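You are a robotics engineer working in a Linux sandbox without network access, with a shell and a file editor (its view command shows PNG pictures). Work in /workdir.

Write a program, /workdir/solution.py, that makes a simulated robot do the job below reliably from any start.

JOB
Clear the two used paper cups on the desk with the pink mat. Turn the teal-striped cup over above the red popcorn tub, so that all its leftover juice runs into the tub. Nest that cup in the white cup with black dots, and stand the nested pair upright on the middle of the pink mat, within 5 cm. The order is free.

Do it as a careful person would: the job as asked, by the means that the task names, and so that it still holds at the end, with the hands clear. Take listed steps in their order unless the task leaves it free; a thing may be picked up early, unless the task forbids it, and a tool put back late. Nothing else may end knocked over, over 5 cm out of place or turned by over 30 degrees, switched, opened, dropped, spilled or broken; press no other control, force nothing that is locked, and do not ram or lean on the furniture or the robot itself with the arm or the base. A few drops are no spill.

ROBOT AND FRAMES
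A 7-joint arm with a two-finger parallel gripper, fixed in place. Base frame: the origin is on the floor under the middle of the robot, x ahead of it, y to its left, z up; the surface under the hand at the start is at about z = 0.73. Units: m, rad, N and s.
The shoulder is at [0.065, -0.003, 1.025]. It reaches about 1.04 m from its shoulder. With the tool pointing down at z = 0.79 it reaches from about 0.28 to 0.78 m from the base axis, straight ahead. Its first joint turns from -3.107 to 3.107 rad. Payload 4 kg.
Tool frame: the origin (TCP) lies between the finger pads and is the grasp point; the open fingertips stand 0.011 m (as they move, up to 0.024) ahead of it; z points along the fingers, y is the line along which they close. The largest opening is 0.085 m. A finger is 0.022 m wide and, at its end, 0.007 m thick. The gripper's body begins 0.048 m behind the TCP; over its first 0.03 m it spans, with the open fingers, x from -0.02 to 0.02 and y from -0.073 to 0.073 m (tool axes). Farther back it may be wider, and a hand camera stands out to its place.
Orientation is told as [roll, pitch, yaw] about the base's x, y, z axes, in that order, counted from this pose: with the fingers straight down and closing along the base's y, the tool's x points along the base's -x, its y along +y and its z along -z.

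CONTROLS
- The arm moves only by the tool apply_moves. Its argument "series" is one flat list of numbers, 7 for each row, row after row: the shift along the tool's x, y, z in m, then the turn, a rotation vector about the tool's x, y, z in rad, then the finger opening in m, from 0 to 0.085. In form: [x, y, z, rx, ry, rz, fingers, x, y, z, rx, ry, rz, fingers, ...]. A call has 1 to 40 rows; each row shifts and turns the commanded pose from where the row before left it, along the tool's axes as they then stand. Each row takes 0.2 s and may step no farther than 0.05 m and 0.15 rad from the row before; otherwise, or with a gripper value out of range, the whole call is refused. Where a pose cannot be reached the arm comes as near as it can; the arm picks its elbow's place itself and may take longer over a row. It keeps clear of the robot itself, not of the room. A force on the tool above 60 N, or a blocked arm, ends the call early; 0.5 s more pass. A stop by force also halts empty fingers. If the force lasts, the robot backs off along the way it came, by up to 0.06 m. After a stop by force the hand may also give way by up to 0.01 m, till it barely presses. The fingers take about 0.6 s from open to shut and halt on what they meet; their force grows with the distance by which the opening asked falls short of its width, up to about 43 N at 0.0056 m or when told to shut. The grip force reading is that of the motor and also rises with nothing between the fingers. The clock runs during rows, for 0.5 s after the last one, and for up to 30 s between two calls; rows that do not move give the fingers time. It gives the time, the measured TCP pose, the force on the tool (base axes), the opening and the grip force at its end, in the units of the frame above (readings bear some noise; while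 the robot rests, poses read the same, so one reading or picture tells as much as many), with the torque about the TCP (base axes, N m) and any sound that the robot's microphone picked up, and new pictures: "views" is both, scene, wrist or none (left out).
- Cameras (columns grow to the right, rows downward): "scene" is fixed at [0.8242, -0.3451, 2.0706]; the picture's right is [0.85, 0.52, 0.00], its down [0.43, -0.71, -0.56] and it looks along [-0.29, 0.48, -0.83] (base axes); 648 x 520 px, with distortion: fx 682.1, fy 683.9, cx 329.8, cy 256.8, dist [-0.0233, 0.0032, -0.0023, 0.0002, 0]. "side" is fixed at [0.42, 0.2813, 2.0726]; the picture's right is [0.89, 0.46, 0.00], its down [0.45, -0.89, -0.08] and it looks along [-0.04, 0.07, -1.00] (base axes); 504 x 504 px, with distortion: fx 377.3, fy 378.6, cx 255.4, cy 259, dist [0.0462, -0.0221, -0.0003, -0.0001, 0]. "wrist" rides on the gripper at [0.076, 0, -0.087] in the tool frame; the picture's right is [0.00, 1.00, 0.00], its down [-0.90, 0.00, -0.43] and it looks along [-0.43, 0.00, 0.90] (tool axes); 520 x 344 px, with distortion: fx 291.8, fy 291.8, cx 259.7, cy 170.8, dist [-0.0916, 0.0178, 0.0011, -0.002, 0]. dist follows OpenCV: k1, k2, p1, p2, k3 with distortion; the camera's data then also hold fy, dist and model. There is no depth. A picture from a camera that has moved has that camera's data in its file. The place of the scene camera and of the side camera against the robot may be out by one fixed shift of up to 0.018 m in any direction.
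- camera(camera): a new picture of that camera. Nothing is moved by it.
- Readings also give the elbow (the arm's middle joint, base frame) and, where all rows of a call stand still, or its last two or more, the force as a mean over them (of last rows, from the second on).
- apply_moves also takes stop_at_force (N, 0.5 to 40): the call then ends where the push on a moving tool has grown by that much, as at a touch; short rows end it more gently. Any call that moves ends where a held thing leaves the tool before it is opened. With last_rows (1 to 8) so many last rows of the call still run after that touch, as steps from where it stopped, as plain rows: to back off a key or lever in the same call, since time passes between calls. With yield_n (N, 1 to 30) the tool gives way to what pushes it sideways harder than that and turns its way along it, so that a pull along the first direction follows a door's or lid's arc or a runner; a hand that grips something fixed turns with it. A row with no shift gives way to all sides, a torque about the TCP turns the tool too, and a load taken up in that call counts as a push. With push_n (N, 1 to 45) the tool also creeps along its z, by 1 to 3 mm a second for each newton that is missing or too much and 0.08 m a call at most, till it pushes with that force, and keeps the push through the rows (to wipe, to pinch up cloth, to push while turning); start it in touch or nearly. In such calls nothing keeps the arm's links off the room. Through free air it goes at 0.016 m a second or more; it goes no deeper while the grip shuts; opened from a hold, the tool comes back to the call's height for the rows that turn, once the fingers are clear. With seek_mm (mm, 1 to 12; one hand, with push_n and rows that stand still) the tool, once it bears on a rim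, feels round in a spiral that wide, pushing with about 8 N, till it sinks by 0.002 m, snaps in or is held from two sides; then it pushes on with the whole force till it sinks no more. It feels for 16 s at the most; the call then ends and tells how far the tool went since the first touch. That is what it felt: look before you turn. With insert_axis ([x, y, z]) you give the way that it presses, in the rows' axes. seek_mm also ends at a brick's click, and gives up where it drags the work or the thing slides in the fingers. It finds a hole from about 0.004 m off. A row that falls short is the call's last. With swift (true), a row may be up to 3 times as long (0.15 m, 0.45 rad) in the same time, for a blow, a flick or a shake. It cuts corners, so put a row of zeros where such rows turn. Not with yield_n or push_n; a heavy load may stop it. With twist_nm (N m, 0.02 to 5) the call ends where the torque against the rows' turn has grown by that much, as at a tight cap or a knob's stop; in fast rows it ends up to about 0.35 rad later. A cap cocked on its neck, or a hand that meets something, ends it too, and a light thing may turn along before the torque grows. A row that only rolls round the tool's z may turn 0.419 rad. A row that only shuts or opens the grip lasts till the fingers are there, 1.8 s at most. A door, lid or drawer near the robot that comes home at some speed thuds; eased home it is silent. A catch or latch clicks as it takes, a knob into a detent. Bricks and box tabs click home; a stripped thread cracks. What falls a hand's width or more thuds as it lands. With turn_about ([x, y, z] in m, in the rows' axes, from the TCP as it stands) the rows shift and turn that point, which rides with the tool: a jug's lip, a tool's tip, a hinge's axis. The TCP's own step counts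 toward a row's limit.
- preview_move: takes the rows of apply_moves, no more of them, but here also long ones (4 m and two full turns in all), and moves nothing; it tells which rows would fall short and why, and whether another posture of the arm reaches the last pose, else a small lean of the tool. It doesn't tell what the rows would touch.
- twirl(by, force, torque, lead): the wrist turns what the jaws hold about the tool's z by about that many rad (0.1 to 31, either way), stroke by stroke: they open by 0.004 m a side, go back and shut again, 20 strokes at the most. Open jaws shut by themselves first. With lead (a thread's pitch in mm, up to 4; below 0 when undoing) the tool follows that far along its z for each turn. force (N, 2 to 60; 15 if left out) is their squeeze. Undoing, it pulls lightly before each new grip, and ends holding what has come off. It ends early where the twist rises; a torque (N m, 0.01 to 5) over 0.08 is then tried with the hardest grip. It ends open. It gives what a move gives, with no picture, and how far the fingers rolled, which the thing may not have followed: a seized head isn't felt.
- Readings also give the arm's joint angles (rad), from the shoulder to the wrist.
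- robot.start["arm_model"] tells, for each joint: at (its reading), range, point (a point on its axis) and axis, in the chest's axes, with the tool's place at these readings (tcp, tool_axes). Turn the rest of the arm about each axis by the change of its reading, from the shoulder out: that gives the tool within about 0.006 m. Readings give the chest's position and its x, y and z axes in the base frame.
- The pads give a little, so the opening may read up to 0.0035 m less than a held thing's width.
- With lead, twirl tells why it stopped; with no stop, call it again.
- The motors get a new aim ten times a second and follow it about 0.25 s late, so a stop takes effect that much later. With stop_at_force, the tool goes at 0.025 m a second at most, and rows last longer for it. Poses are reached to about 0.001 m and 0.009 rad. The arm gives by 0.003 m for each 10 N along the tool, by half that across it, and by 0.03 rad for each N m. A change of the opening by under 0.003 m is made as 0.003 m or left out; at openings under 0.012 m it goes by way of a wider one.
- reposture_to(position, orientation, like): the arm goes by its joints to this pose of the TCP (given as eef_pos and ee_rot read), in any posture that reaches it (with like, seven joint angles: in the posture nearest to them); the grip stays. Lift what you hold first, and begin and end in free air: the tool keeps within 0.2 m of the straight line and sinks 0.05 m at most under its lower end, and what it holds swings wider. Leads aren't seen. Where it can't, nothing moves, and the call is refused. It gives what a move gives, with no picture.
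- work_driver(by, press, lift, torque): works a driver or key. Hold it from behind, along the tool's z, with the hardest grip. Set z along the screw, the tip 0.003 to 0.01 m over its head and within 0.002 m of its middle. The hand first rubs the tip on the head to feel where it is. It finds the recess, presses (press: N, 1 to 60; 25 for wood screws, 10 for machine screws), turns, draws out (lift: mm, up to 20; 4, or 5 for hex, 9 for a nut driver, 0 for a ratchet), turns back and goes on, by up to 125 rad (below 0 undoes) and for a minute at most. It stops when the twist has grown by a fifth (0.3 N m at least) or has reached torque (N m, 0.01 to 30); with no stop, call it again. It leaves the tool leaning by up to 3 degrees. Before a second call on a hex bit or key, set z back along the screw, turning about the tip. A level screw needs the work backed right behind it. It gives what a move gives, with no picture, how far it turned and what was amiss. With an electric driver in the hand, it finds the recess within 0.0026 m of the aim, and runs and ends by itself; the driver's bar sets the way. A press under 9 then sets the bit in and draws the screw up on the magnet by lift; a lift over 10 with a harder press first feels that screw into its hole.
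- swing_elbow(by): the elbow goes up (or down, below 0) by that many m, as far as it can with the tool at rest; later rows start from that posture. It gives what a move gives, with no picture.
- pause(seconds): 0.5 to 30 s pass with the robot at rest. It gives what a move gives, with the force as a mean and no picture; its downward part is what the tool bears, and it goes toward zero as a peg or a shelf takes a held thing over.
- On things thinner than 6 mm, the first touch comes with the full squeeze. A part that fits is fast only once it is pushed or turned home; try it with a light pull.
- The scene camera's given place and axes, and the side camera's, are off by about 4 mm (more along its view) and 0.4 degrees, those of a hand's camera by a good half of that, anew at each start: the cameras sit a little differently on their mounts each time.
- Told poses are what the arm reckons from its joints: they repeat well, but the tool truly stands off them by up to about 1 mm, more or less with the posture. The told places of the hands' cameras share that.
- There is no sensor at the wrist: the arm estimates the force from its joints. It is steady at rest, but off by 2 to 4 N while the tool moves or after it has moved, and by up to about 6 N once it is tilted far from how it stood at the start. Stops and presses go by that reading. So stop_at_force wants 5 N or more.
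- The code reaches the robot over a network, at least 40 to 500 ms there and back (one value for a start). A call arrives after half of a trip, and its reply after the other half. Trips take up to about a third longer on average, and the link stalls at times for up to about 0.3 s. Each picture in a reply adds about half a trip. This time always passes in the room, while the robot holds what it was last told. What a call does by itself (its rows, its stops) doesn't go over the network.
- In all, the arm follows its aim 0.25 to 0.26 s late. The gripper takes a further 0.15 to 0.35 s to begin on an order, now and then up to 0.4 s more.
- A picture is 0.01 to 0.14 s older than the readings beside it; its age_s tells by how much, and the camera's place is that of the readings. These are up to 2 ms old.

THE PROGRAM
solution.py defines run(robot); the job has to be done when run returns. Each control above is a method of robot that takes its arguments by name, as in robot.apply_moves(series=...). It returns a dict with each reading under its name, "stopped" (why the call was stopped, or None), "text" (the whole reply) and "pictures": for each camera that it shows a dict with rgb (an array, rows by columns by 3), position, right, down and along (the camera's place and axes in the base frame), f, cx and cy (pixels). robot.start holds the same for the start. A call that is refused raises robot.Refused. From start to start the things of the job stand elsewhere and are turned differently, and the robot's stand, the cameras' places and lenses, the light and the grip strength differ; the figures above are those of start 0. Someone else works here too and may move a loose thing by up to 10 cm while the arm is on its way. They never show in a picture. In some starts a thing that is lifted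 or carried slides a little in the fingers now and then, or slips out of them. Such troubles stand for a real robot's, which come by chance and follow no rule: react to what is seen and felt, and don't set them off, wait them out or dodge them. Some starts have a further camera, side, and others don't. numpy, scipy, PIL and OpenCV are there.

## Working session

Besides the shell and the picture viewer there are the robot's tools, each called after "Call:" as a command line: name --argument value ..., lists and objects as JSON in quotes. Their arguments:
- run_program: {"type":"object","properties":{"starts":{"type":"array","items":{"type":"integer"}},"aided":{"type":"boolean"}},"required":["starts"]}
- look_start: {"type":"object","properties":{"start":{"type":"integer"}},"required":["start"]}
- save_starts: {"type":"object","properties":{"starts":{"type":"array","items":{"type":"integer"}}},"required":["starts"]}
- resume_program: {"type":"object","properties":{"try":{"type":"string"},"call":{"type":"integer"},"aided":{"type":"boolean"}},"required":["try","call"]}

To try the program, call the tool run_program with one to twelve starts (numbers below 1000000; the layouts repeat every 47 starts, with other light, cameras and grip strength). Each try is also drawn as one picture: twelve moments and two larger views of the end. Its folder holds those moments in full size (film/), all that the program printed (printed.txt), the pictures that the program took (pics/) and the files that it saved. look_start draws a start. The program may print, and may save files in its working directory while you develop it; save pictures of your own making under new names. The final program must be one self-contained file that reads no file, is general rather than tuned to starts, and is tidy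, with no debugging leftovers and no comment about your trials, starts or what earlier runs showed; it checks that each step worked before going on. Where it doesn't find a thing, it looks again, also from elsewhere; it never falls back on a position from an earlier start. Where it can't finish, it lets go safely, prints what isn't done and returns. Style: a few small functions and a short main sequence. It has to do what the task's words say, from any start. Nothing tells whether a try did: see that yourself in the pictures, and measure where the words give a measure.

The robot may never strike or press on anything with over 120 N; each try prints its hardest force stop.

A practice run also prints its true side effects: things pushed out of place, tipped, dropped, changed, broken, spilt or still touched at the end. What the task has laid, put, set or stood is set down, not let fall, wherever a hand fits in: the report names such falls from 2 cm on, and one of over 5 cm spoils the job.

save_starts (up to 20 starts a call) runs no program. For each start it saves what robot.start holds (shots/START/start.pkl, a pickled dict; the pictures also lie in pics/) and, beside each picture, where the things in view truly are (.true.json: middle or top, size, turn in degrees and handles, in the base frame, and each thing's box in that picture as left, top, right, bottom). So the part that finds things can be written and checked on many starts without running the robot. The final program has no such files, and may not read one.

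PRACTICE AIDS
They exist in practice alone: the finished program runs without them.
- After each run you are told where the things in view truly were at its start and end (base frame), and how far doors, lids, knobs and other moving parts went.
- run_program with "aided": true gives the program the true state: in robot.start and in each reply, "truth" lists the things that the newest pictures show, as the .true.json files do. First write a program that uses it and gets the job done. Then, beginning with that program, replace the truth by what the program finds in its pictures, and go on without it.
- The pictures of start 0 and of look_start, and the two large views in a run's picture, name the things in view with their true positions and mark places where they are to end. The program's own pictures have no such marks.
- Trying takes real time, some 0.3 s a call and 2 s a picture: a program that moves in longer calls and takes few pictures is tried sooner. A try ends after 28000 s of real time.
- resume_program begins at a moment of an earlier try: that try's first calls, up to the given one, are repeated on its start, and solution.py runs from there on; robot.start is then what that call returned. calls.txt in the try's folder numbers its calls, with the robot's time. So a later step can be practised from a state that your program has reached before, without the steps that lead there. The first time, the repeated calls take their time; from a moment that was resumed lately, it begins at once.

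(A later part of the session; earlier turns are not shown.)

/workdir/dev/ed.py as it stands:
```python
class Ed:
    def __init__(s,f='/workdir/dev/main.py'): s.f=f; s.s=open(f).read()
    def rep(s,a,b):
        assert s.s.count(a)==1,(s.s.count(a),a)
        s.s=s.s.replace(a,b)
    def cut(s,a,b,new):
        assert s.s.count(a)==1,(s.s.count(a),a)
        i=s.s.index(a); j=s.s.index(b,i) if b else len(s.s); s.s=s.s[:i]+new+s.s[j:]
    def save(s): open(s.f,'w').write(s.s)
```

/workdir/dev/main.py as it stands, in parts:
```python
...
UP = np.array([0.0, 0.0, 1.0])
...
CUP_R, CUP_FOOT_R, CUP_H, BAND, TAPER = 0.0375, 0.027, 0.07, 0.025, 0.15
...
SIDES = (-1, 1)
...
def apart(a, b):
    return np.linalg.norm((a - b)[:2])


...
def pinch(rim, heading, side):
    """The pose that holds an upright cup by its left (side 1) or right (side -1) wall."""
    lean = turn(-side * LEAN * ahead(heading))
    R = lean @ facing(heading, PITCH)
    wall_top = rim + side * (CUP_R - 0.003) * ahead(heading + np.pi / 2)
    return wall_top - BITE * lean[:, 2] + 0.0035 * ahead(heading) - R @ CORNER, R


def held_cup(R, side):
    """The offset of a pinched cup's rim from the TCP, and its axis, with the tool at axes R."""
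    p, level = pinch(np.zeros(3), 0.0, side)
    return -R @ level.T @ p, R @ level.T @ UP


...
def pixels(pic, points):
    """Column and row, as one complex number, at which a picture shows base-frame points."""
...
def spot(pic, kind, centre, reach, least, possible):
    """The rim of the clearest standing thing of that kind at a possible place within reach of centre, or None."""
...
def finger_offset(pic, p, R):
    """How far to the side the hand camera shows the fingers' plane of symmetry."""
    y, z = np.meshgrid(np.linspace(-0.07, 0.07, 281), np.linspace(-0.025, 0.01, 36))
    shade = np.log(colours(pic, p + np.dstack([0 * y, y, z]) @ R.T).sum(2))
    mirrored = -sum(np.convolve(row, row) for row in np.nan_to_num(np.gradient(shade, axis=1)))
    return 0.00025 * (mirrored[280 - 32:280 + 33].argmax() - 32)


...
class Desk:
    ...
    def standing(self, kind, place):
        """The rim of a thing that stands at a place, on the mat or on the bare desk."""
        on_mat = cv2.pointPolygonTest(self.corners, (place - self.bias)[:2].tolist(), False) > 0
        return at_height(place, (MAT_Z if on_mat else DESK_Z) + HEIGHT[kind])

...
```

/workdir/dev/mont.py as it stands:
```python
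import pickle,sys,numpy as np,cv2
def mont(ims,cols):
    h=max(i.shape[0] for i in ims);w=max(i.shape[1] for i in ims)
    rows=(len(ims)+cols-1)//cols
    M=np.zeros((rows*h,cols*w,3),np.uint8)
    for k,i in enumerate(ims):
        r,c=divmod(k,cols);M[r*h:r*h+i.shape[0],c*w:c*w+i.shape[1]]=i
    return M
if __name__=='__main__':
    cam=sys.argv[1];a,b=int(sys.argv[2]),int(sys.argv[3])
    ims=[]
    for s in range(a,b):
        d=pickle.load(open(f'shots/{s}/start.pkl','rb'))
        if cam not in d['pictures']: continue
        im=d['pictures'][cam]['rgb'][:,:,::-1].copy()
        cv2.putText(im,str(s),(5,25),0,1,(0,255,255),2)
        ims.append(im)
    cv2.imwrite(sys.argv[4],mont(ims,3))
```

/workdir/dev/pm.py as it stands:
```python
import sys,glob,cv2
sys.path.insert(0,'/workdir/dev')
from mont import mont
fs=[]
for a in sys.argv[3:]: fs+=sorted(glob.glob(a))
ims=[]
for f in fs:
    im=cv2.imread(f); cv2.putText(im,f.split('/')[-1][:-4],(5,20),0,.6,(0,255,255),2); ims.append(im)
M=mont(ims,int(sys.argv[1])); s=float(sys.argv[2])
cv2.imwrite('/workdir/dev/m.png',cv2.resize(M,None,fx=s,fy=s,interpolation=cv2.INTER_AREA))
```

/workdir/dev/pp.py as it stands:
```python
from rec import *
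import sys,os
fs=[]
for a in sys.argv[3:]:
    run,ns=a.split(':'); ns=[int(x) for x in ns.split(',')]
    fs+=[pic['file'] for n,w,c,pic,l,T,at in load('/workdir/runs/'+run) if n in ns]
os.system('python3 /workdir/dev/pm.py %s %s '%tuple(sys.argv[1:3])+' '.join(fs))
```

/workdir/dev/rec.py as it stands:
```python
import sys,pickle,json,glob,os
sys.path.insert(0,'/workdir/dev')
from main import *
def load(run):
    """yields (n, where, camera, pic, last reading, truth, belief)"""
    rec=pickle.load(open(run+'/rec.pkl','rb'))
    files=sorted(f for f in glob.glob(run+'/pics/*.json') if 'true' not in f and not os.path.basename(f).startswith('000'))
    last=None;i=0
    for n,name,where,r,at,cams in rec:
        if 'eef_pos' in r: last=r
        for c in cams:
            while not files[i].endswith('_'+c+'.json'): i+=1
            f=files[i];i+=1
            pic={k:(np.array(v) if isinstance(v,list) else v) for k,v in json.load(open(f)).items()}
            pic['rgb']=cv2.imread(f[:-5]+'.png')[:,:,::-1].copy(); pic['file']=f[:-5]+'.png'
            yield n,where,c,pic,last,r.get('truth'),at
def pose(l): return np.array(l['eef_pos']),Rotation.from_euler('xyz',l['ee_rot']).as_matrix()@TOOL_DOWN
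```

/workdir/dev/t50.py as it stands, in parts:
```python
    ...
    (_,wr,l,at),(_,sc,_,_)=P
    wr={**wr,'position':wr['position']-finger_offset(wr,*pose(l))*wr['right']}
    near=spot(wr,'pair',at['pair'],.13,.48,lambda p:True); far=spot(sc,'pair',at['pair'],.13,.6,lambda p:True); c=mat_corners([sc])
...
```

View /workdir/dev/m.png

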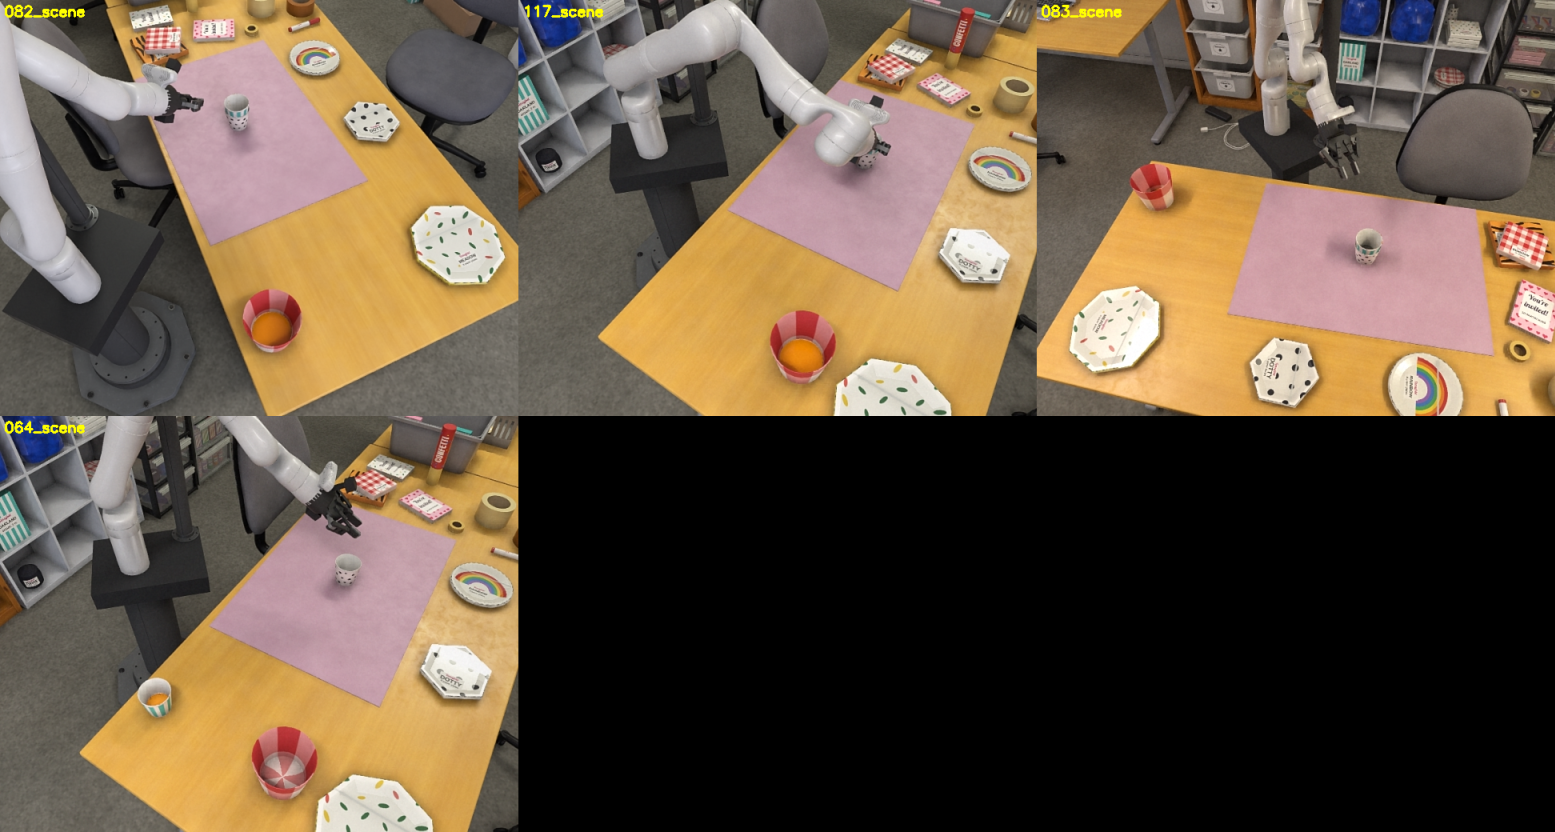

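```bash
cd /workdir/dev; python3 - <<'E'
from ed import Ed
e=Ed()
e.cut('            near = spot(wrist, kind, rim, 0.13, 0.48','        return seen','''            possible = partial(self.possible, kind)
            near = spot(wrist, kind, rim, 0.13, 0.48, possible)
            if near is not None:
                seen.add(kind)
                self.at[kind] = self.standing(kind, near)
                far = spot(scene, kind, near, 0.06, 0.48, possible)
                self.bias = self.bias if far is None else near - far
            else:
                far = spot(scene, kind, rim - self.bias, 0.13, 0.6, possible)
                if far is not None and apart(far + self.bias, rim) > 0.03:
                    self.at[kind] = self.standing(kind, far + self.bias)
''')
e.rep("return np.mean((b < 0.45 * r) & (r > g)) > 0.2","return np.mean((b < 0.45 * r) & (r > g)) > 0.12")
e.save()
E
cd ..; cat dev/main.py dev/wrap.py > solution.py; python3 -c "import solution"
```

```text
(no output)
```

Call:
run_program --starts '[50,63,206,151,148,97,144,59,150,104,200,98]'

```text
start 50: the program ran to its end; ended at 171 s after 90 calls; force stops 0; side effects: none; picture: runs/037_start50/film.png
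truly, at the start (base frame, m): treat cup middle [0.473, -0.132, 0.765], turned 79.0 degrees; popcorn tub middle [0.382, -0.438, 0.785], turned 13.0 degrees; treat cup middle [0.65, -0.306, 0.765], turned -167.0 degrees; pink desk mat middle [0.495, 0.279, 0.731], turned -179.0 degrees
truly, at the end (base frame, m): treat cup middle [0.486, 0.293, 0.795], turned 87.0 degrees; popcorn tub middle [0.382, -0.438, 0.785], turned 13.0 degrees; treat cup middle [0.487, 0.293, 0.768], turned -31.0 degrees; pink desk mat middle [0.495, 0.279, 0.731], turned -179.0 degrees; plate pack middle [0.9, 0.15, 0.74], turned 0.0 degrees
nest_teal: the cup slipped out of the fingers
Done.

start 63: the program ran to its end; ended at 158 s after 65 calls; force stops 0; side effects: none; picture: runs/037_start63/film.png
truly, at the start (base frame, m): treat cup middle [0.561, 0.088, 0.765], turned -177.0 degrees; popcorn tub middle [0.648, 0.423, 0.785], turned -28.0 degrees; treat cup middle [0.473, 0.265, 0.765], turned 43.0 degrees; pink desk mat middle [0.216, 0.654, 0.731], turned 47.0 degrees
truly, at the end (base frame, m): treat cup middle [0.205, 0.656, 0.795], turned 172.0 degrees; popcorn tub middle [0.648, 0.423, 0.785], turned -28.0 degrees; treat cup middle [0.205, 0.656, 0.768], turned 8.0 degrees; pink desk mat middle [0.216, 0.654, 0.731], turned 47.0 degrees
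Done.

start 206: the program ran to its end; ended at 177 s after 94 calls; force stops 0; side effects: none; picture: runs/037_start206/film.png
truly, at the start (base frame, m): treat cup middle [0.397, 0.161, 0.765], turned 53.0 degrees; popcorn tub middle [0.507, 0.083, 0.785], turned 148.0 degrees; treat cup middle [0.602, 0.384, 0.765], turned -170.0 degrees; pink desk mat middle [0.216, 0.654, 0.731], turned 47.0 degrees
truly, at the end (base frame, m): treat cup middle [0.204, 0.668, 0.794], turned 153.0 degrees; popcorn tub middle [0.507, 0.083, 0.785], turned 148.0 degrees; treat cup middle [0.204, 0.668, 0.768], turned -123.0 degrees; pink desk mat middle [0.216, 0.654, 0.731], turned 47.0 degrees
truly, parts that move: grey office chair seat turns from 0 (shut) to 360 (open) degrees: 0 at the start, 0 to 0 on the way, 0 at the end
nest_teal: the cup slipped out of the fingers
Done.

start 151: the program ran to its end; ended at 244 s after 119 calls; force stops 0; side effects: none; picture: runs/037_start151/film.png
truly, at the start (base frame, m): treat cup middle [0.45, 0.259, 0.765], turned 5.0 degrees; popcorn tub middle [0.714, 0.194, 0.785], turned -101.0 degrees; treat cup middle [0.627, 0.462, 0.765], turned 38.0 degrees; pink desk mat middle [0.216, 0.654, 0.731], turned 47.0 degrees
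truly, at the end (base frame, m): treat cup middle [0.2, 0.658, 0.794], turned -82.0 degrees; popcorn tub middle [0.714, 0.194, 0.785], turned -101.0 degrees; treat cup middle [0.2, 0.658, 0.768], turned 79.0 degrees; pink desk mat middle [0.216, 0.654, 0.731], turned 47.0 degrees
truly, parts that move: grey office chair seat turns from 0 (shut) to 360 (open) degrees: 0 at the start, 0 to 0 on the way, 0 at the end
centre_dotted: the fingers did not take the dotted cup
nest_teal: the cup slipped out of the fingers
Done.

start 148: the program ran to its end; ended at 228 s after 114 calls; force stops 0; side effects: none; picture: runs/037_start148/film.png
truly, at the start (base frame, m): treat cup middle [0.501, 0.327, 0.765], turned -94.0 degrees; popcorn tub middle [0.536, 0.102, 0.785], turned -88.0 degrees; treat cup middle [0.762, 0.32, 0.765], turned 18.0 degrees; pink desk mat middle [0.216, 0.654, 0.731], turned 47.0 degrees
truly, at the end (base frame, m): treat cup middle [0.221, 0.656, 0.795], turned 136.0 degrees; popcorn tub middle [0.536, 0.102, 0.785], turned -88.0 degrees; treat cup middle [0.221, 0.655, 0.768], turned 71.0 degrees; pink desk mat middle [0.216, 0.654, 0.731], turned 47.0 degrees
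nest_teal: the cup met something on its way down
nest_teal: the cup slipped out of the fingers
Done.

start 97: the program ran to its end; ended at 324 s after 160 calls; force stops 0; side effects: none; picture: runs/037_start97/film.png
truly, at the start (base frame, m): treat cup middle [0.473, -0.132, 0.765], turned 79.0 degrees; popcorn tub middle [0.382, -0.438, 0.785], turned 13.0 degrees; treat cup middle [0.65, -0.306, 0.765], turned -167.0 degrees; pink desk mat middle [0.495, 0.279, 0.731], turned -179.0 degrees
truly, at the end (base frame, m): treat cup middle [0.495, 0.277, 0.794], turned -113.0 degrees; popcorn tub middle [0.382, -0.438, 0.785], turned 13.0 degrees; treat cup middle [0.495, 0.277, 0.768], turned -58.0 degrees; pink desk mat middle [0.495, 0.279, 0.731], turned -178.0 degrees; plate pack middle [0.9, 0.15, 0.74], turned 0.0 degrees
centre_dotted: the cup slipped out of the fingers
centre_dotted: the cup slipped out of the fingers
empty_teal: the cup slipped out of the fingers
nest_teal: the cup met something on its way down
Done.

start 144: the program ran to its end; ended at 232 s after 121 calls; force stops 0; side effects: none; picture: runs/037_start144/film.png
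truly, at the start (base frame, m): treat cup middle [0.473, -0.132, 0.765], turned 79.0 degrees; popcorn tub middle [0.382, -0.438, 0.785], turned 13.0 degrees; treat cup middle [0.65, -0.306, 0.765], turned -167.0 degrees; pink desk mat middle [0.495, 0.279, 0.731], turned -179.0 degrees
truly, at the end (base frame, m): treat cup middle [0.489, 0.296, 0.795], turned -23.0 degrees; popcorn tub middle [0.382, -0.438, 0.785], turned 13.0 degrees; treat cup middle [0.489, 0.296, 0.768], turned -36.0 degrees; pink desk mat middle [0.495, 0.279, 0.731], turned -178.0 degrees; plate pack middle [0.9, 0.15, 0.74], turned 0.0 degrees
nest_teal: the cup slipped out of the fingers
nest_teal: the cup met something on its way down
Done.

start 59: the program ran to its end; ended at 172 s after 69 calls; force stops 0; side effects: none; picture: runs/037_start59/film.png
truly, at the start (base frame, m): treat cup middle [0.409, 0.18, 0.765], turned 171.0 degrees; popcorn tub middle [0.598, 0.127, 0.785], turned 20.0 degrees; treat cup middle [0.668, 0.367, 0.765], turned 45.0 degrees; pink desk mat middle [0.216, 0.583, 0.731], turned 47.0 degrees
truly, at the end (base frame, m): treat cup middle [0.208, 0.581, 0.794], turned -42.0 degrees; popcorn tub middle [0.598, 0.127, 0.785], turned 20.0 degrees; treat cup middle [0.208, 0.581, 0.768], turned 93.0 degrees; pink desk mat middle [0.216, 0.583, 0.731], turned 47.0 degrees; plate pack middle [0.601, 0.742, 0.74], turned 45.0 degrees
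Done.

start 150: the program ran to its end; ended at 257 s after 139 calls; force stops 0; side effects: none; picture: runs/037_start150/film.png
truly, at the start (base frame, m): treat cup middle [0.502, 0.273, 0.765], turned -61.0 degrees; popcorn tub middle [0.562, 0.077, 0.785], turned -48.0 degrees; treat cup middle [0.754, 0.229, 0.765], turned -132.0 degrees; pink desk mat middle [0.18, 0.619, 0.731], turned 47.0 degrees
truly, at the end (base frame, m): treat cup middle [0.175, 0.622, 0.795], turned 43.0 degrees; popcorn tub middle [0.562, 0.077, 0.785], turned -48.0 degrees; treat cup middle [0.175, 0.622, 0.768], turned -75.0 degrees; pink desk mat middle [0.18, 0.619, 0.731], turned 47.0 degrees; plate pack middle [0.566, 0.778, 0.74], turned 45.0 degrees
centre_dotted: the cup slipped out of the fingers
centre_dotted: the cup slipped out of the fingers
centre_dotted: the dotted cup has moved
nest_teal: the cup slipped out of the fingers
Done.

start 104: the program ran to its end; ended at 203 s after 113 calls; force stops 0; side effects: none; picture: runs/037_start104/film.png
truly, at the start (base frame, m): treat cup middle [0.45, 0.259, 0.765], turned 5.0 degrees; popcorn tub middle [0.714, 0.194, 0.785], turned -101.0 degrees; treat cup middle [0.627, 0.462, 0.765], turned 38.0 degrees; pink desk mat middle [0.216, 0.654, 0.731], turned 47.0 degrees
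truly, at the end (base frame, m): treat cup middle [0.209, 0.662, 0.795], turned -103.0 degrees; popcorn tub middle [0.714, 0.194, 0.785], turned -101.0 degrees; treat cup middle [0.209, 0.662, 0.768], turned 12.0 degrees; pink desk mat middle [0.216, 0.654, 0.731], turned 47.0 degrees
centre_dotted: the dotted cup has moved
nest_teal: the cup has slid too far down in the fingers
nest_teal: the cup met something on its way down
nest_teal: the cup slipped out of the fingers
Done.

start 200: the program ran to its end; ended at 243 s after 114 calls; force stops 0; side effects: none; picture: runs/037_start200/film.png
truly, at the start (base frame, m): treat cup middle [0.409, 0.18, 0.765], turned 171.0 degrees; popcorn tub middle [0.598, 0.126, 0.785], turned 20.0 degrees; treat cup middle [0.668, 0.367, 0.765], turned 45.0 degrees; pink desk mat middle [0.216, 0.583, 0.731], turned 47.0 degrees
truly, at the end (base frame, m): treat cup middle [0.21, 0.594, 0.794], turned -99.0 degrees; popcorn tub middle [0.598, 0.126, 0.785], turned 20.0 degrees; treat cup middle [0.21, 0.594, 0.768], turned 80.0 degrees; pink desk mat middle [0.216, 0.583, 0.731], turned 47.0 degrees; plate pack middle [0.601, 0.742, 0.74], turned 45.0 degrees
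nest_teal: the cup met something on its way down
nest_teal: the teal cup has moved
Done.

start 98: the program ran to its end; ended at 167 s after 93 calls; force stops 0; side effects: none; picture: runs/037_start98/film.png
truly, at the start (base frame, m): treat cup middle [0.331, 0.148, 0.765], turned 12.0 degrees; popcorn tub middle [0.605, -0.03, 0.785], turned 41.0 degrees; treat cup middle [0.538, 0.32, 0.765], turned -140.0 degrees; pink desk mat middle [0.18, 0.619, 0.731], turned 47.0 degrees
truly, at the end (base frame, m): treat cup middle [0.181, 0.613, 0.794], turned 30.0 degrees; popcorn tub middle [0.605, -0.03, 0.785], turned 41.0 degrees; treat cup middle [0.181, 0.613, 0.768], turned -174.0 degrees; pink desk mat middle [0.18, 0.619, 0.731], turned 47.0 degrees; plate pack middle [0.566, 0.778, 0.74], turned 45.0 degrees
truly, parts that move: grey office chair seat turns from 0 (shut) to 360 (open) degrees: 0 at the start, 0 to 0 on the way, 0 at the end
centre_dotted: the dotted cup has moved
Done.
```

```bash
cd /workdir; for s in 148 97 144 104 200; do echo == $s; grep -n "nest/approach/look/picture wrist\|nest/follow\|nest/lower\|nest/approach/carry\|pick/grasp/fingers 1\|pour/" runs/037_start$s/trace.txt | cut -d: -f2- | cut -d'|' -f1 | cut -c1-165; done
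```

```text
== 148
18 centre_dotted/pick/grasp/fingers 1 t31.7 [0.766, 0.285, 0.806] w6.8 f35.3 Fz-0 
34 centre_dotted/pick/grasp/fingers 1 t62.6 [0.222, 0.642, 0.81] w6.8 f35.8 Fz-2 
59 empty_teal/pick/grasp/fingers 1 t108.3 [0.535, 0.334, 0.805] w7.2 f35.8 Fz-1 
61 empty_teal/pour/carry/follow/send 16 t113.6 [0.613, 0.07, 0.936] w7.2 f35.8 Fz-2 
62 empty_teal/pour/follow/send 9 t116.2 [0.604, 0.106, 0.956] w7.2 f35.6 Fz-1 
63 empty_teal/pour/picture wrist
64 empty_teal/pour/follow/send 30 t123.5 [0.52, 0.097, 0.929] w7.2 f35.9 Fz-2 
65 empty_teal/pour/follow/send 21 t128.5 [0.489, 0.079, 0.996] w7.2 f35.3 Fz-2 
66 empty_teal/pour/follow/send 24 t134.1 [0.614, 0.07, 0.936] w6.8 f34.9 Fz-1 
68 nest_teal/nest/approach/carry/follow/send 37 t142.8 [0.208, 0.512, 0.854] w6.8 f35.0 Fz-2 
69 nest_teal/nest/approach/look/picture wrist
71 nest_teal/nest/follow/send 5 t147.5 [0.249, 0.639, 0.897] w6.4 f34.3 Fz-2 
72 nest_teal/nest/lower/send 16 t150.2 [0.251, 0.64, 0.874] w6.4 f34.5 Fz-2 STOP stopped in row 9: the force on the tool changed by as much a 
73 nest_teal/nest/lower/send/check_grip/fingers 4 t151.8 [0.25, 0.639, 0.874] w6.4 f35.3 Fz-2 
74 nest_teal/nest/lower/send/check_grip/fingers 1 t152.9 [0.25, 0.639, 0.874] w6.4 f34.3 Fz-1 
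96 nest_teal/pick/grasp/fingers 1 t196.7 [0.361, 0.534, 0.809] w7.2 f35.1 Fz0 
98 nest_teal/nest/approach/carry/follow/send 14 t201.9 [0.202, 0.512, 0.85] w7.2 f35.8 Fz-1 
99 nest_teal/nest/approach/look/picture wrist
101 nest_teal/nest/follow/send 5 t206.8 [0.249, 0.633, 0.896] w7.2 f35.6 Fz-1 
102 nest_teal/nest/lower/send 16 t210.7 [0.25, 0.633, 0.836] w7.2 f36.3 Fz2 
== 97
18 centre_dotted/pick/grasp/fingers 1 t31.0 [0.621, -0.33, 0.806] w7.2 f20.0 Fz1 
37 centre_dotted/pick/grasp/fingers 1 t74.3 [0.561, 0.284, 0.809] w7.2 f20.0 Fz1 
55 centre_dotted/pick/grasp/fingers 1 t101.5 [0.558, 0.283, 0.809] w7.2 f19.5 Fz1 
80 empty_teal/pick/grasp/fingers 1 t144.6 [0.494, -0.162, 0.805] w7.6 f20.0 Fz-1 
82 empty_teal/pour/carry/follow/send 19 t148.8 [0.425, -0.318, 0.894] w0.0 f16.2 Fz-1 STOP stopped in row 12: the held thing left the tool; the command 
83 empty_teal/pour/carry/follow/send/check_grip/fingers 4 t150.4 [0.425, -0.318, 0.894] w0.0 f16.1 Fz-1 
84 empty_teal/pour/carry/follow/send/check_grip/fingers 1 t151.4 [0.425, -0.318, 0.894] w0.0 f16.0 Fz-1 
105 empty_teal/pick/grasp/fingers 1 t200.7 [0.471, -0.248, 0.806] w6.8 f19.4 Fz2 
107 empty_teal/pour/carry/follow/send 16 t205.9 [0.465, -0.46, 0.935] w6.8 f20.1 Fz2 
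108 empty_teal/pour/follow/send 9 t208.5 [0.436, -0.483, 0.956] w6.8 f19.8 Fz2 
109 empty_teal/pour/picture wrist
110 empty_teal/pour/follow/send 30 t215.8 [0.373, -0.426, 0.928] w6.8 f20.1 Fz3 
111 empty_teal/pour/follow/send 21 t220.8 [0.358, -0.394, 0.996] w6.8 f19.3 Fz4 
112 empty_teal/pour/follow/send 24 t226.4 [0.465, -0.458, 0.936] w6.8 f19.5 Fz2 
114 nest_teal/nest/approach/carry/follow/send 38 t235.4 [0.443, 0.142, 0.852] w6.0 f18.5 Fz0 
115 nest_teal/nest/approach/look/picture wrist
117 nest_teal/nest/follow/send 5 t240.0 [0.454, 0.271, 0.897] w6.0 f18.7 Fz-1 
118 nest_teal/nest/lower/send 16 t243.3 [0.455, 0.27, 0.857] w6.4 f19.2 Fz0 STOP stopped in row 12: the force on the tool changed by as much  
119 nest_teal/nest/lower/send/check_grip/fingers 4 t244.9 [0.455, 0.27, 0.858] w6.4 f19.7 Fz0 
120 nest_teal/nest/lower/send/check_grip/fingers 1 t245.9 [0.455, 0.27, 0.858] w6.4 f19.2 Fz0 
142 nest_teal/pick/grasp/fingers 1 t294.1 [0.618, 0.116, 0.809] w6.8 f19.1 Fz0 
144 nest_teal/nest/approach/carry/follow/send 12 t298.7 [0.47, 0.135, 0.85] w6.4 f9.5 Fz-0 
145 nest_teal/nest/approach/look/picture wrist
147 nest_teal/nest/follow/send 5 t303.9 [0.521, 0.256, 0.897] w6.4 f19.8 Fz-1 
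148 nest_teal/nest/lower/send 16 t307.8 [0.522, 0.255, 0.836] w6.4 f19.1 Fz3 
== 144
14 centre_dotted/pick/grasp/fingers 1 t24.0 [0.622, -0.331, 0.805] w7.6 f23.7 Fz0 
44 empty_teal/pick/grasp/fingers 1 t84.1 [0.499, -0.158, 0.805] w7.6 f24.2 Fz1 
46 empty_teal/pour/carry/follow/send 19 t90.0 [0.375, -0.522, 0.937] w7.6 f23.7 Fz0 
47 empty_teal/pour/follow/send 9 t92.5 [0.406, -0.502, 0.957] w7.6 f23.8 Fz-1 
48 empty_teal/pour/picture wrist
49 empty_teal/pour/follow/send 31 t99.8 [0.373, -0.424, 0.928] w7.6 f23.7 Fz-1 
50 empty_teal/pour/follow/send 21 t104.7 [0.345, -0.4, 0.995] w7.6 f24.0 Fz-2 
51 empty_teal/pour/follow/send 24 t110.2 [0.373, -0.521, 0.936] w6.7 f22.9 Fz0 
53 nest_teal/nest/approach/carry/follow/send 28 t116.0 [0.488, 0.08, 0.848] w0.0 f19.0 Fz-0 STOP stopped in row 24: the held thing left the tool; the command 
54 nest_teal/nest/approach/carry/follow/send/check_grip/fingers 4 t117.5 [0.488, 0.08, 0.848] w0.0 f19.3 Fz-0 
55 nest_teal/nest/approach/carry/follow/send/check_grip/fingers 1 t118.4 [0.488, 0.08, 0.848] w0.0 f19.0 Fz-0 
73 nest_teal/pick/grasp/fingers 1 t146.0 [0.508, 0.053, 0.809] w7.6 f23.6 Fz0 
75 nest_teal/nest/approach/carry/follow/send 8 t149.5 [0.48, 0.153, 0.85] w6.7 f24.0 Fz-1 
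76 nest_teal/nest/approach/look/picture wrist
78 nest_teal/nest/follow/send 5 t154.3 [0.522, 0.274, 0.896] w6.7 f23.3 Fz-1 
79 nest_teal/nest/lower/send 16 t157.5 [0.522, 0.275, 0.858] w6.7 f23.1 Fz-1 STOP stopped in row 13: the force on the tool changed by as much  
80 nest_teal/nest/lower/send/check_grip/fingers 4 t159.8 [0.521, 0.276, 0.859] w6.7 f23.0 Fz-1 
81 nest_teal/nest/lower/send/check_grip/fingers 1 t160.7 [0.522, 0.276, 0.859] w6.7 f23.5 Fz-1 
103 nest_teal/pick/grasp/fingers 1 t204.2 [0.638, 0.106, 0.81] w7.1 f23.3 Fz-1 
105 nest_teal/nest/approach/carry/follow/send 13 t208.7 [0.48, 0.154, 0.849] w7.1 f23.6 Fz-1 
106 nest_teal/nest/approach/look/picture wrist
108 nest_teal/nest/follow/send 5 t212.7 [0.521, 0.278, 0.898] w7.1 f23.3 Fz-1 
109 nest_teal/nest/lower/send 17 t216.8 [0.521, 0.278, 0.836] w7.1 f23.2 Fz4 
== 104
30 centre_dotted/pick/grasp/fingers 1 t47.0 [0.599, 0.39, 0.806] w6.9 f41.6 Fz-0 
55 empty_teal/pick/grasp/fingers 1 t93.2 [0.485, 0.256, 0.806] w7.1 f40.8 Fz1 
57 empty_teal/pour/carry/follow/send 18 t98.4 [0.782, 0.144, 0.937] w7.1 f40.7 Fz2 
58 empty_teal/pour/follow/send 9 t100.7 [0.779, 0.182, 0.957] w7.1 f41.5 Fz2 
59 empty_teal/pour/picture wrist
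60 empty_teal/pour/follow/send 31 t107.6 [0.697, 0.191, 0.927] w6.0 f39.9 Fz3 
61 empty_teal/pour/follow/send 21 t112.4 [0.662, 0.178, 0.996] w6.0 f39.7 Fz0 
62 empty_teal/pour/follow/send 24 t118.0 [0.781, 0.145, 0.936] w3.9 f37.9 Fz2 
64 nest_teal/nest/approach/carry/follow/send 29 t124.6 [0.205, 0.517, 0.85] w2.8 f36.1 Fz1 
65 nest_teal/nest/approach/look/picture wrist
93 nest_teal/pick/grasp/fingers 1 t174.2 [0.359, 0.518, 0.808] w7.1 f41.4 Fz1 
95 nest_teal/nest/approach/carry/follow/send 14 t179.7 [0.198, 0.516, 0.849] w7.1 f41.0 Fz0 
96 nest_teal/nest/approach/look/picture wrist
98 nest_teal/nest/follow/send 5 t184.4 [0.237, 0.637, 0.898] w6.9 f41.0 Fz1 
99 nest_teal/nest/lower/send 16 t188.2 [0.238, 0.638, 0.842] w6.9 f41.1 Fz1 STOP stopped in row 16: the force on the tool changed by as much  
100 nest_teal/nest/lower/send/check_grip/fingers 4 t189.5 [0.238, 0.638, 0.842] w6.9 f41.1 Fz1 
101 nest_teal/nest/lower/send/check_grip/fingers 1 t190.3 [0.238, 0.638, 0.842] w6.9 f41.0 Fz1 
== 200
14 centre_dotted/pick/grasp/fingers 1 t27.8 [0.64, 0.389, 0.806] w7.6 f33.8 Fz-0 
44 empty_teal/pick/grasp/fingers 1 t99.0 [0.424, 0.212, 0.805] w7.1 f34.2 Fz4 
46 empty_teal/pour/carry/follow/send 15 t104.2 [0.649, 0.196, 0.936] w7.1 f33.6 Fz2 
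47 empty_teal/pour/follow/send 9 t106.8 [0.658, 0.159, 0.956] w7.1 f34.0 Fz2 
48 empty_teal/pour/picture wrist
49 empty_teal/pour/follow/send 30 t114.1 [0.583, 0.125, 0.929] w7.1 f34.0 Fz4 
50 empty_teal/pour/follow/send 21 t119.1 [0.546, 0.125, 0.995] w7.1 f33.5 Fz2 
51 empty_teal/pour/follow/send 24 t124.8 [0.648, 0.196, 0.936] w7.1 f33.9 Fz1 
53 nest_teal/nest/approach/carry/follow/send 32 t132.6 [0.233, 0.45, 0.852] w6.4 f32.6 Fz-2 
54 nest_teal/nest/approach/look/picture wrist
56 nest_teal/nest/follow/send 5 t137.6 [0.181, 0.566, 0.897] w6.4 f32.7 Fz-4 
57 nest_teal/nest/lower/send 16 t140.7 [0.18, 0.566, 0.859] w6.4 f32.5 Fz-4 STOP stopped in row 12: the force on the tool changed by as much  
58 nest_teal/nest/lower/send/check_grip/fingers 4 t143.1 [0.178, 0.567, 0.859] w6.4 f32.2 Fz-3 
59 nest_teal/nest/lower/send/check_grip/fingers 1 t144.1 [0.178, 0.567, 0.859] w6.4 f33.0 Fz-3 
94 nest_teal/pick/grasp/fingers 1 t210.7 [0.384, 0.583, 0.808] w7.6 f33.3 Fz-4 
96 nest_teal/nest/approach/carry/follow/send 14 t215.6 [0.271, 0.462, 0.85] w7.1 f32.9 Fz-3 
97 nest_teal/nest/approach/look/picture wrist
99 nest_teal/nest/follow/send 5 t219.5 [0.243, 0.59, 0.897] w7.1 f33.2 Fz-6 
100 nest_teal/nest/lower/send 16 t223.7 [0.245, 0.59, 0.838] w7.1 f33.5 Fz-2 STOP stopped in row 16: the force on the tool changed by as much  
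101 nest_teal/nest/lower/send/check_grip/fingers 4 t225.3 [0.245, 0.59, 0.839] w7.1 f33.7 Fz-2 
102 nest_teal/nest/lower/send/check_grip/fingers 1 t226.3 [0.245, 0.59, 0.839] w7.1 f33.6 Fz-2 
```

```bash
cd /workdir/dev; python3 pp.py 4 0.8 037_start148:69,99 037_start97:115,145 037_start144:76,106 037_start200:54,97 037_start104:65,96 032_start60:54 032_start65:103; grep -n "nest/approach/look/picture wrist\|nest/lower/send " ../runs/032_start6[05]/trace.txt ../runs/037_start104/trace.txt | cut -c1-150
```

```text
../runs/032_start60/trace.txt:55:55 nest_teal/nest/approach/look/picture wrist
../runs/032_start60/trace.txt:58:58 nest_teal/nest/lower/send 16 t143.6 [0.201, 0.677, 0.856] w6.8 f32.8 Fz-2 STOP stopped in row 13: the force on the
../runs/032_start60/trace.txt:83:83 nest_teal/nest/approach/look/picture wrist
../runs/032_start60/trace.txt:86:86 nest_teal/nest/lower/send 16 t200.0 [0.199, 0.682, 0.84] w6.8 f34.0 Fz-1 STOP stopped in row 16: the force on the 
../runs/032_start65/trace.txt:106:106 nest_teal/nest/approach/look/picture wrist
../runs/032_start65/trace.txt:109:109 nest_teal/nest/lower/send 16 t262.4 [0.238, 0.644, 0.863] w6.8 f22.3 Fz-0 STOP stopped in row 11: the force on t
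../runs/032_start65/trace.txt:136:136 nest_teal/nest/approach/look/picture wrist
../runs/032_start65/trace.txt:139:139 nest_teal/nest/lower/send 16 t319.9 [0.238, 0.646, 0.839] w6.0 f20.2 Fz5 |q[1.3, 0.8, 0.0, 1.9, 0.1, -0.5, -0.2]
../runs/037_start104/trace.txt:65:65 nest_teal/nest/approach/look/picture wrist
../runs/037_start104/trace.txt:96:96 nest_teal/nest/approach/look/picture wrist
../runs/037_start104/trace.txt:99:99 nest_teal/nest/lower/send 16 t188.2 [0.238, 0.638, 0.842] w6.9 f41.1 Fz1 STOP stopped in row 16: the force on the
```

View /workdir/dev/m.png

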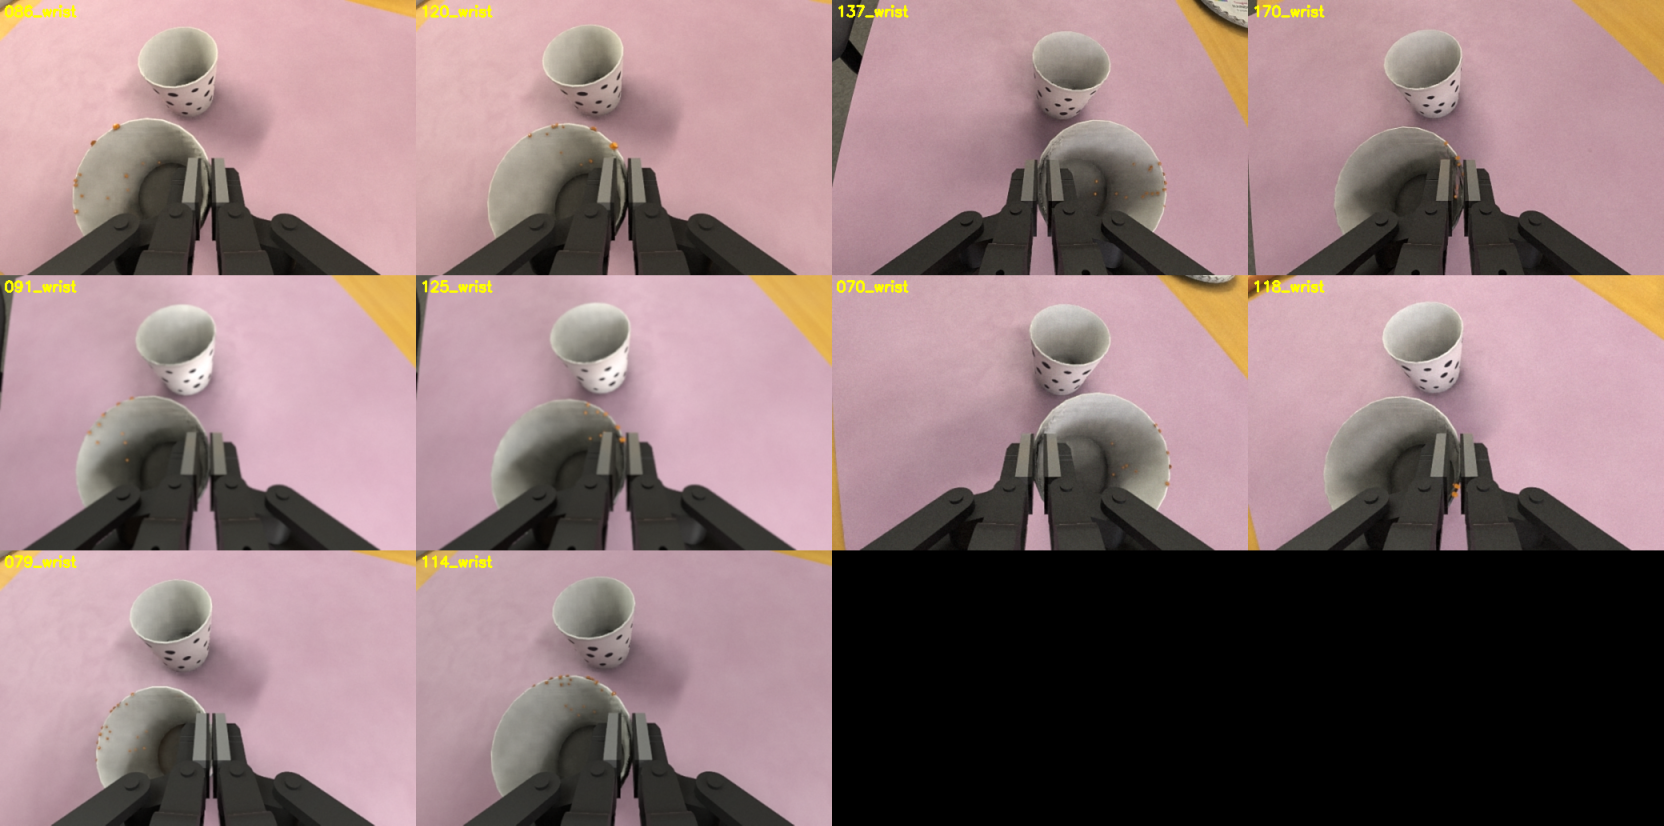

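```bash
cd /workdir/dev; cat > t52.py <<'E'
from rec import *
D=[]
for run in sorted(glob.glob('/workdir/runs/02[2-9]_*')+glob.glob('/workdir/runs/03*')):
    if not os.path.exists(run+'/rec.pkl'): continue
    rec=pickle.load(open(run+'/rec.pkl','rb')); w0=None
    info={}
    for i,(n,name,where,r,at,cams) in enumerate(rec):
        if 'pick/follow/send' in where and 'width' in r: w0=r['width']
        if where.endswith('nest/approach/look/picture') and cams==['wrist']:
            nxt=[x for x in rec[i:i+8] if 'nest/lower/send' in x[2]]
            info[n]=(w0,nxt[0][3]['eef_pos'][2] if nxt else None)
    for n,w,c,pic,l,T,at in load(run):
        if n in info and info[n][0]:
            p,R=pose(l); tilt=off=None
            cups=[t for t in (T or []) if t['name']=='treat cup']
            side=1 if pixels(pic,at['dotted'][None])[0].real>260 else -1
            if cups:
                t=min(cups,key=lambda t:np.linalg.norm(t['centre']-p)); tilt=t['tilt']
                side=min(SIDES,key=lambda s:np.linalg.norm(p+held_cup(R,s)[0]-t['centre']))
                o,up=held_cup(R,side); off=np.round(1000*pinch(p,0.,side)[1]@R.T@(t['centre']-p-o+.035*up))
            D.append((os.path.basename(run),n,pic,l,side,tilt,off,info[n]))
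            print(os.path.basename(run),n,'w %.1f -> %.1f  d %.1f'%(1000*info[n][0],1000*l['width'],1000*(info[n][0]-l['width'])),'tilt',tilt,off,'z',info[n][1] and round(info[n][1],3))
pickle.dump(D,open('nestpics.pkl','wb'))
E
python3 t52.py | sort -k8 -g
```

```text
023_start0 51 w 6.7 -> 6.7  d 0.0 tilt 1 [ 1. -1. -1.] z 0.837
023_start1 96 w 7.6 -> 7.6  d 0.0 tilt 1 [ 0. -2.  1.] z 0.837
023_start10 119 w 7.2 -> 7.2  d 0.0 tilt 2 [ 1. -1.  0.] z 0.836
023_start13 51 w 7.3 -> 7.3  d 0.0 tilt 2 [ 2. -1. -0.] z 0.837
023_start9 79 w 6.6 -> 6.6  d 0.0 tilt 1 [-0. -1.  0.] z 0.836
024_start11 56 w 6.7 -> 6.7  d 0.0 tilt 1 [ 1.  1. -1.] z 0.836
024_start12 87 w 7.3 -> 7.3  d 0.0 tilt 1 [ 1. -0.  1.] z 0.844
024_start14 89 w 6.8 -> 6.8  d 0.0 tilt 3 [ 3. -1.  1.] z 0.835
024_start16 107 w 6.5 -> 6.5  d 0.0 tilt 1 [1. 1. 0.] z 0.836
024_start18 56 w 6.8 -> 6.8  d 0.0 tilt 1 [-0. -1. -1.] z 0.838
024_start19 64 w 7.2 -> 7.2  d 0.0 tilt 2 [ 1. -0. -0.] z 0.837
024_start2 54 w 7.2 -> 7.2  d 0.0 tilt 2 [1. 2. 1.] z 0.836
024_start4 52 w 6.7 -> 6.7  d 0.0 tilt 1 [ 1. -0. -0.] z 0.836
024_start6 56 w 7.2 -> 7.2  d 0.0 tilt 0 [-1.  1. -0.] z 0.835
024_start7 51 w 7.2 -> 7.2  d 0.0 tilt 2 [ 1. -1. -0.] z 0.837
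026_start10 125 w 6.8 -> 6.8  d 0.0 tilt 2 [1. 0. 0.] z 0.837
027_start3 104 w 6.7 -> 6.7  d 0.0 tilt 3 [1. 0. 2.] z 0.875
027_start3 134 w 6.7 -> 6.7  d 0.0 tilt 1 [0. 0. 1.] z 0.873
028_start5 63 w 7.2 -> 7.2  d 0.0 tilt 2 [ 0. -1.  0.] z 0.837
031_start2 96 w 7.2 -> 7.2  d 0.0 tilt 1 [0. 1. 0.] z 0.836
031_start6 86 w 7.2 -> 7.2  d 0.0 tilt 0 [-1. -1. -1.] z 0.836
031_start7 51 w 7.2 -> 7.2  d 0.0 tilt 0 [-1. -0. -1.] z 0.836
032_start47 49 w 7.1 -> 7.1  d 0.0 tilt None None z 0.835
032_start52 50 w 7.0 -> 7.0  d 0.0 tilt None None z 0.836
032_start55 52 w 6.7 -> 6.7  d 0.0 tilt None None z 0.836
032_start56 53 w 6.8 -> 6.8  d 0.0 tilt None None z 0.835
032_start57 49 w 6.9 -> 6.9  d 0.0 tilt None None z 0.835
032_start66 72 w 7.2 -> 7.2  d 0.0 tilt None None z 0.838
037_start104 96 w 7.1 -> 7.1  d 0.0 tilt None None z 0.842
037_start144 106 w 7.1 -> 7.1  d 0.0 tilt None None z 0.836
037_start148 99 w 7.2 -> 7.2  d 0.0 tilt None None z 0.836
037_start150 124 w 7.6 -> 7.6  d 0.0 tilt None None z 0.836
037_start151 104 w 7.1 -> 7.1  d 0.0 tilt None None z 0.834
037_start206 79 w 7.7 -> 7.7  d 0.0 tilt None None z 0.834
037_start50 73 w 6.8 -> 6.8  d 0.0 tilt None None z 0.841
037_start59 53 w 7.3 -> 7.3  d 0.0 tilt None None z 0.836
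037_start63 50 w 6.5 -> 6.5  d 0.0 tilt None None z 0.836
037_start98 78 w 7.6 -> 7.6  d 0.0 tilt None None z 0.834
024_start15 51 w 7.6 -> 7.2  d 0.4 tilt 2 [ 0. -2. -0.] z 0.834
031_start15 96 w 7.6 -> 7.2  d 0.4 tilt 1 [-1. -2. -0.] z 0.835
032_start61 50 w 7.6 -> 7.2  d 0.4 tilt None None z 0.836
037_start148 69 w 7.2 -> 6.8  d 0.4 tilt None None z 0.875
037_start97 145 w 6.8 -> 6.4  d 0.4 tilt None None z 0.836
027_start3 165 w 7.2 -> 6.7  d 0.5 tilt 4 [ 2.  0. -0.] z 0.85
037_start200 97 w 7.6 -> 7.1  d 0.5 tilt None None z 0.838
032_start60 83 w 7.7 -> 7.1  d 0.6 tilt None None z 0.84
037_start200 54 w 7.1 -> 6.4  d 0.7 tilt None None z 0.859
025_start3 147 w 7.2 -> 6.4  d 0.8 tilt 7 [ 6. -1. -1.] z 0.846
032_start65 106 w 8.1 -> 7.3  d 0.8 tilt None None z 0.863
037_start97 115 w 6.8 -> 6.0  d 0.8 tilt None None z 0.857
037_start144 76 w 7.6 -> 6.7  d 0.9 tilt None None z 0.858
024_start17 77 w 7.2 -> 6.0  d 1.2 tilt 1 [-1. -1. -3.] z 0.839
032_start60 55 w 7.7 -> 6.5  d 1.2 tilt None None z 0.856
030_start13 62 w 6.5 -> 5.1  d 1.4 tilt 3 [ 2.  1. -2.] z 0.842
023_start3 73 w 7.2 -> 5.6  d 1.6 tilt 2 [ 0.  1. -4.] z 0.84
023_start5 56 w 6.8 -> 5.2  d 1.6 tilt 3 [ 3.  3. -4.] z 0.841
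032_start65 136 w 8.1 -> 6.5  d 1.6 tilt None None z 0.839
032_start48 81 w 7.3 -> 5.6  d 1.7 tilt None None z 0.84
024_start12 56 w 7.3 -> 5.5  d 1.8 tilt 13 [11. -2. -0.] z 0.878
024_start14 58 w 7.1 -> 5.3  d 1.8 tilt 10 [ 9.  4. -3.] z 0.875
023_start8 59 w 7.2 -> 5.2  d 2.0 tilt 3 [-2.  3. -7.] z 0.842
026_start10 93 w 7.2 -> 5.1  d 2.1 tilt 4 [ 3.  2. -4.] z 0.86
029_start9 64 w 7.0 -> 4.7  d 2.3 tilt 3 [ 0.  3. -5.] z 0.841
027_start3 199 w 7.2 -> 4.8  d 2.4 tilt 3 [ 2.  1. -6.] z 0.841
023_start1 69 w 5.3 -> 2.7  d 2.6 tilt 5 [ -4.   1. -13.] z None
024_start16 80 w 6.5 -> 3.6  d 2.9 tilt 2 [ 0.  0. -8.] z None
037_start104 65 w 7.1 -> 2.8  d 4.3 tilt None None z None
```

```bash
cd /workdir/dev; cat > t53.py <<'E'
from rec import *
from mont import mont
D=pickle.load(open('nestpics.pkl','rb'))
sel=[('024_start12',56),('024_start12',87),('024_start14',58),('024_start14',89),('025_start3',147),('023_start8',59),('037_start148',69),('037_start148',99),('037_start144',76),('037_start144',106),('032_start60',55),('032_start65',106)]
ims=[]
for key in sel:
    name,n,pic,l,side,tilt,off,info=[d for d in D if d[:2]==key][0]
    p,R=pose(l); pic={**pic,'position':pic['position']-finger_offset(pic,p,R)*pic['right']}
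    o,up=held_cup(R,side); rim=p+o
    im=pic['rgb'][:,:,::-1].astype(float); im=(255*(im/255)**0.7).astype(np.uint8); im=cv2.resize(im,None,fx=2,fy=2)
    t=np.linspace(0,2*np.pi,40)[:,None]; c=np.cos(t)*[1,0,0]+np.sin(t)*[0,1,0]
    for P in (rim+CUP_R*c,rim-0.066*UP+0.0265*c):
        for z in pixels(pic,P): cv2.circle(im,(int(2*z.real),int(2*z.imag)),1,(0,0,255),-1)
    im=im[260:660,150:590] if side==-1 else im[260:660,450:890]
    im=im.copy(); cv2.putText(im,f'{name[4:]} {n} {tilt}',(5,20),0,.6,(255,0,0),2); ims.append(im)
cv2.imwrite('m.png',mont(ims,4))
E
python3 t53.py
```

```text
(no output)
```

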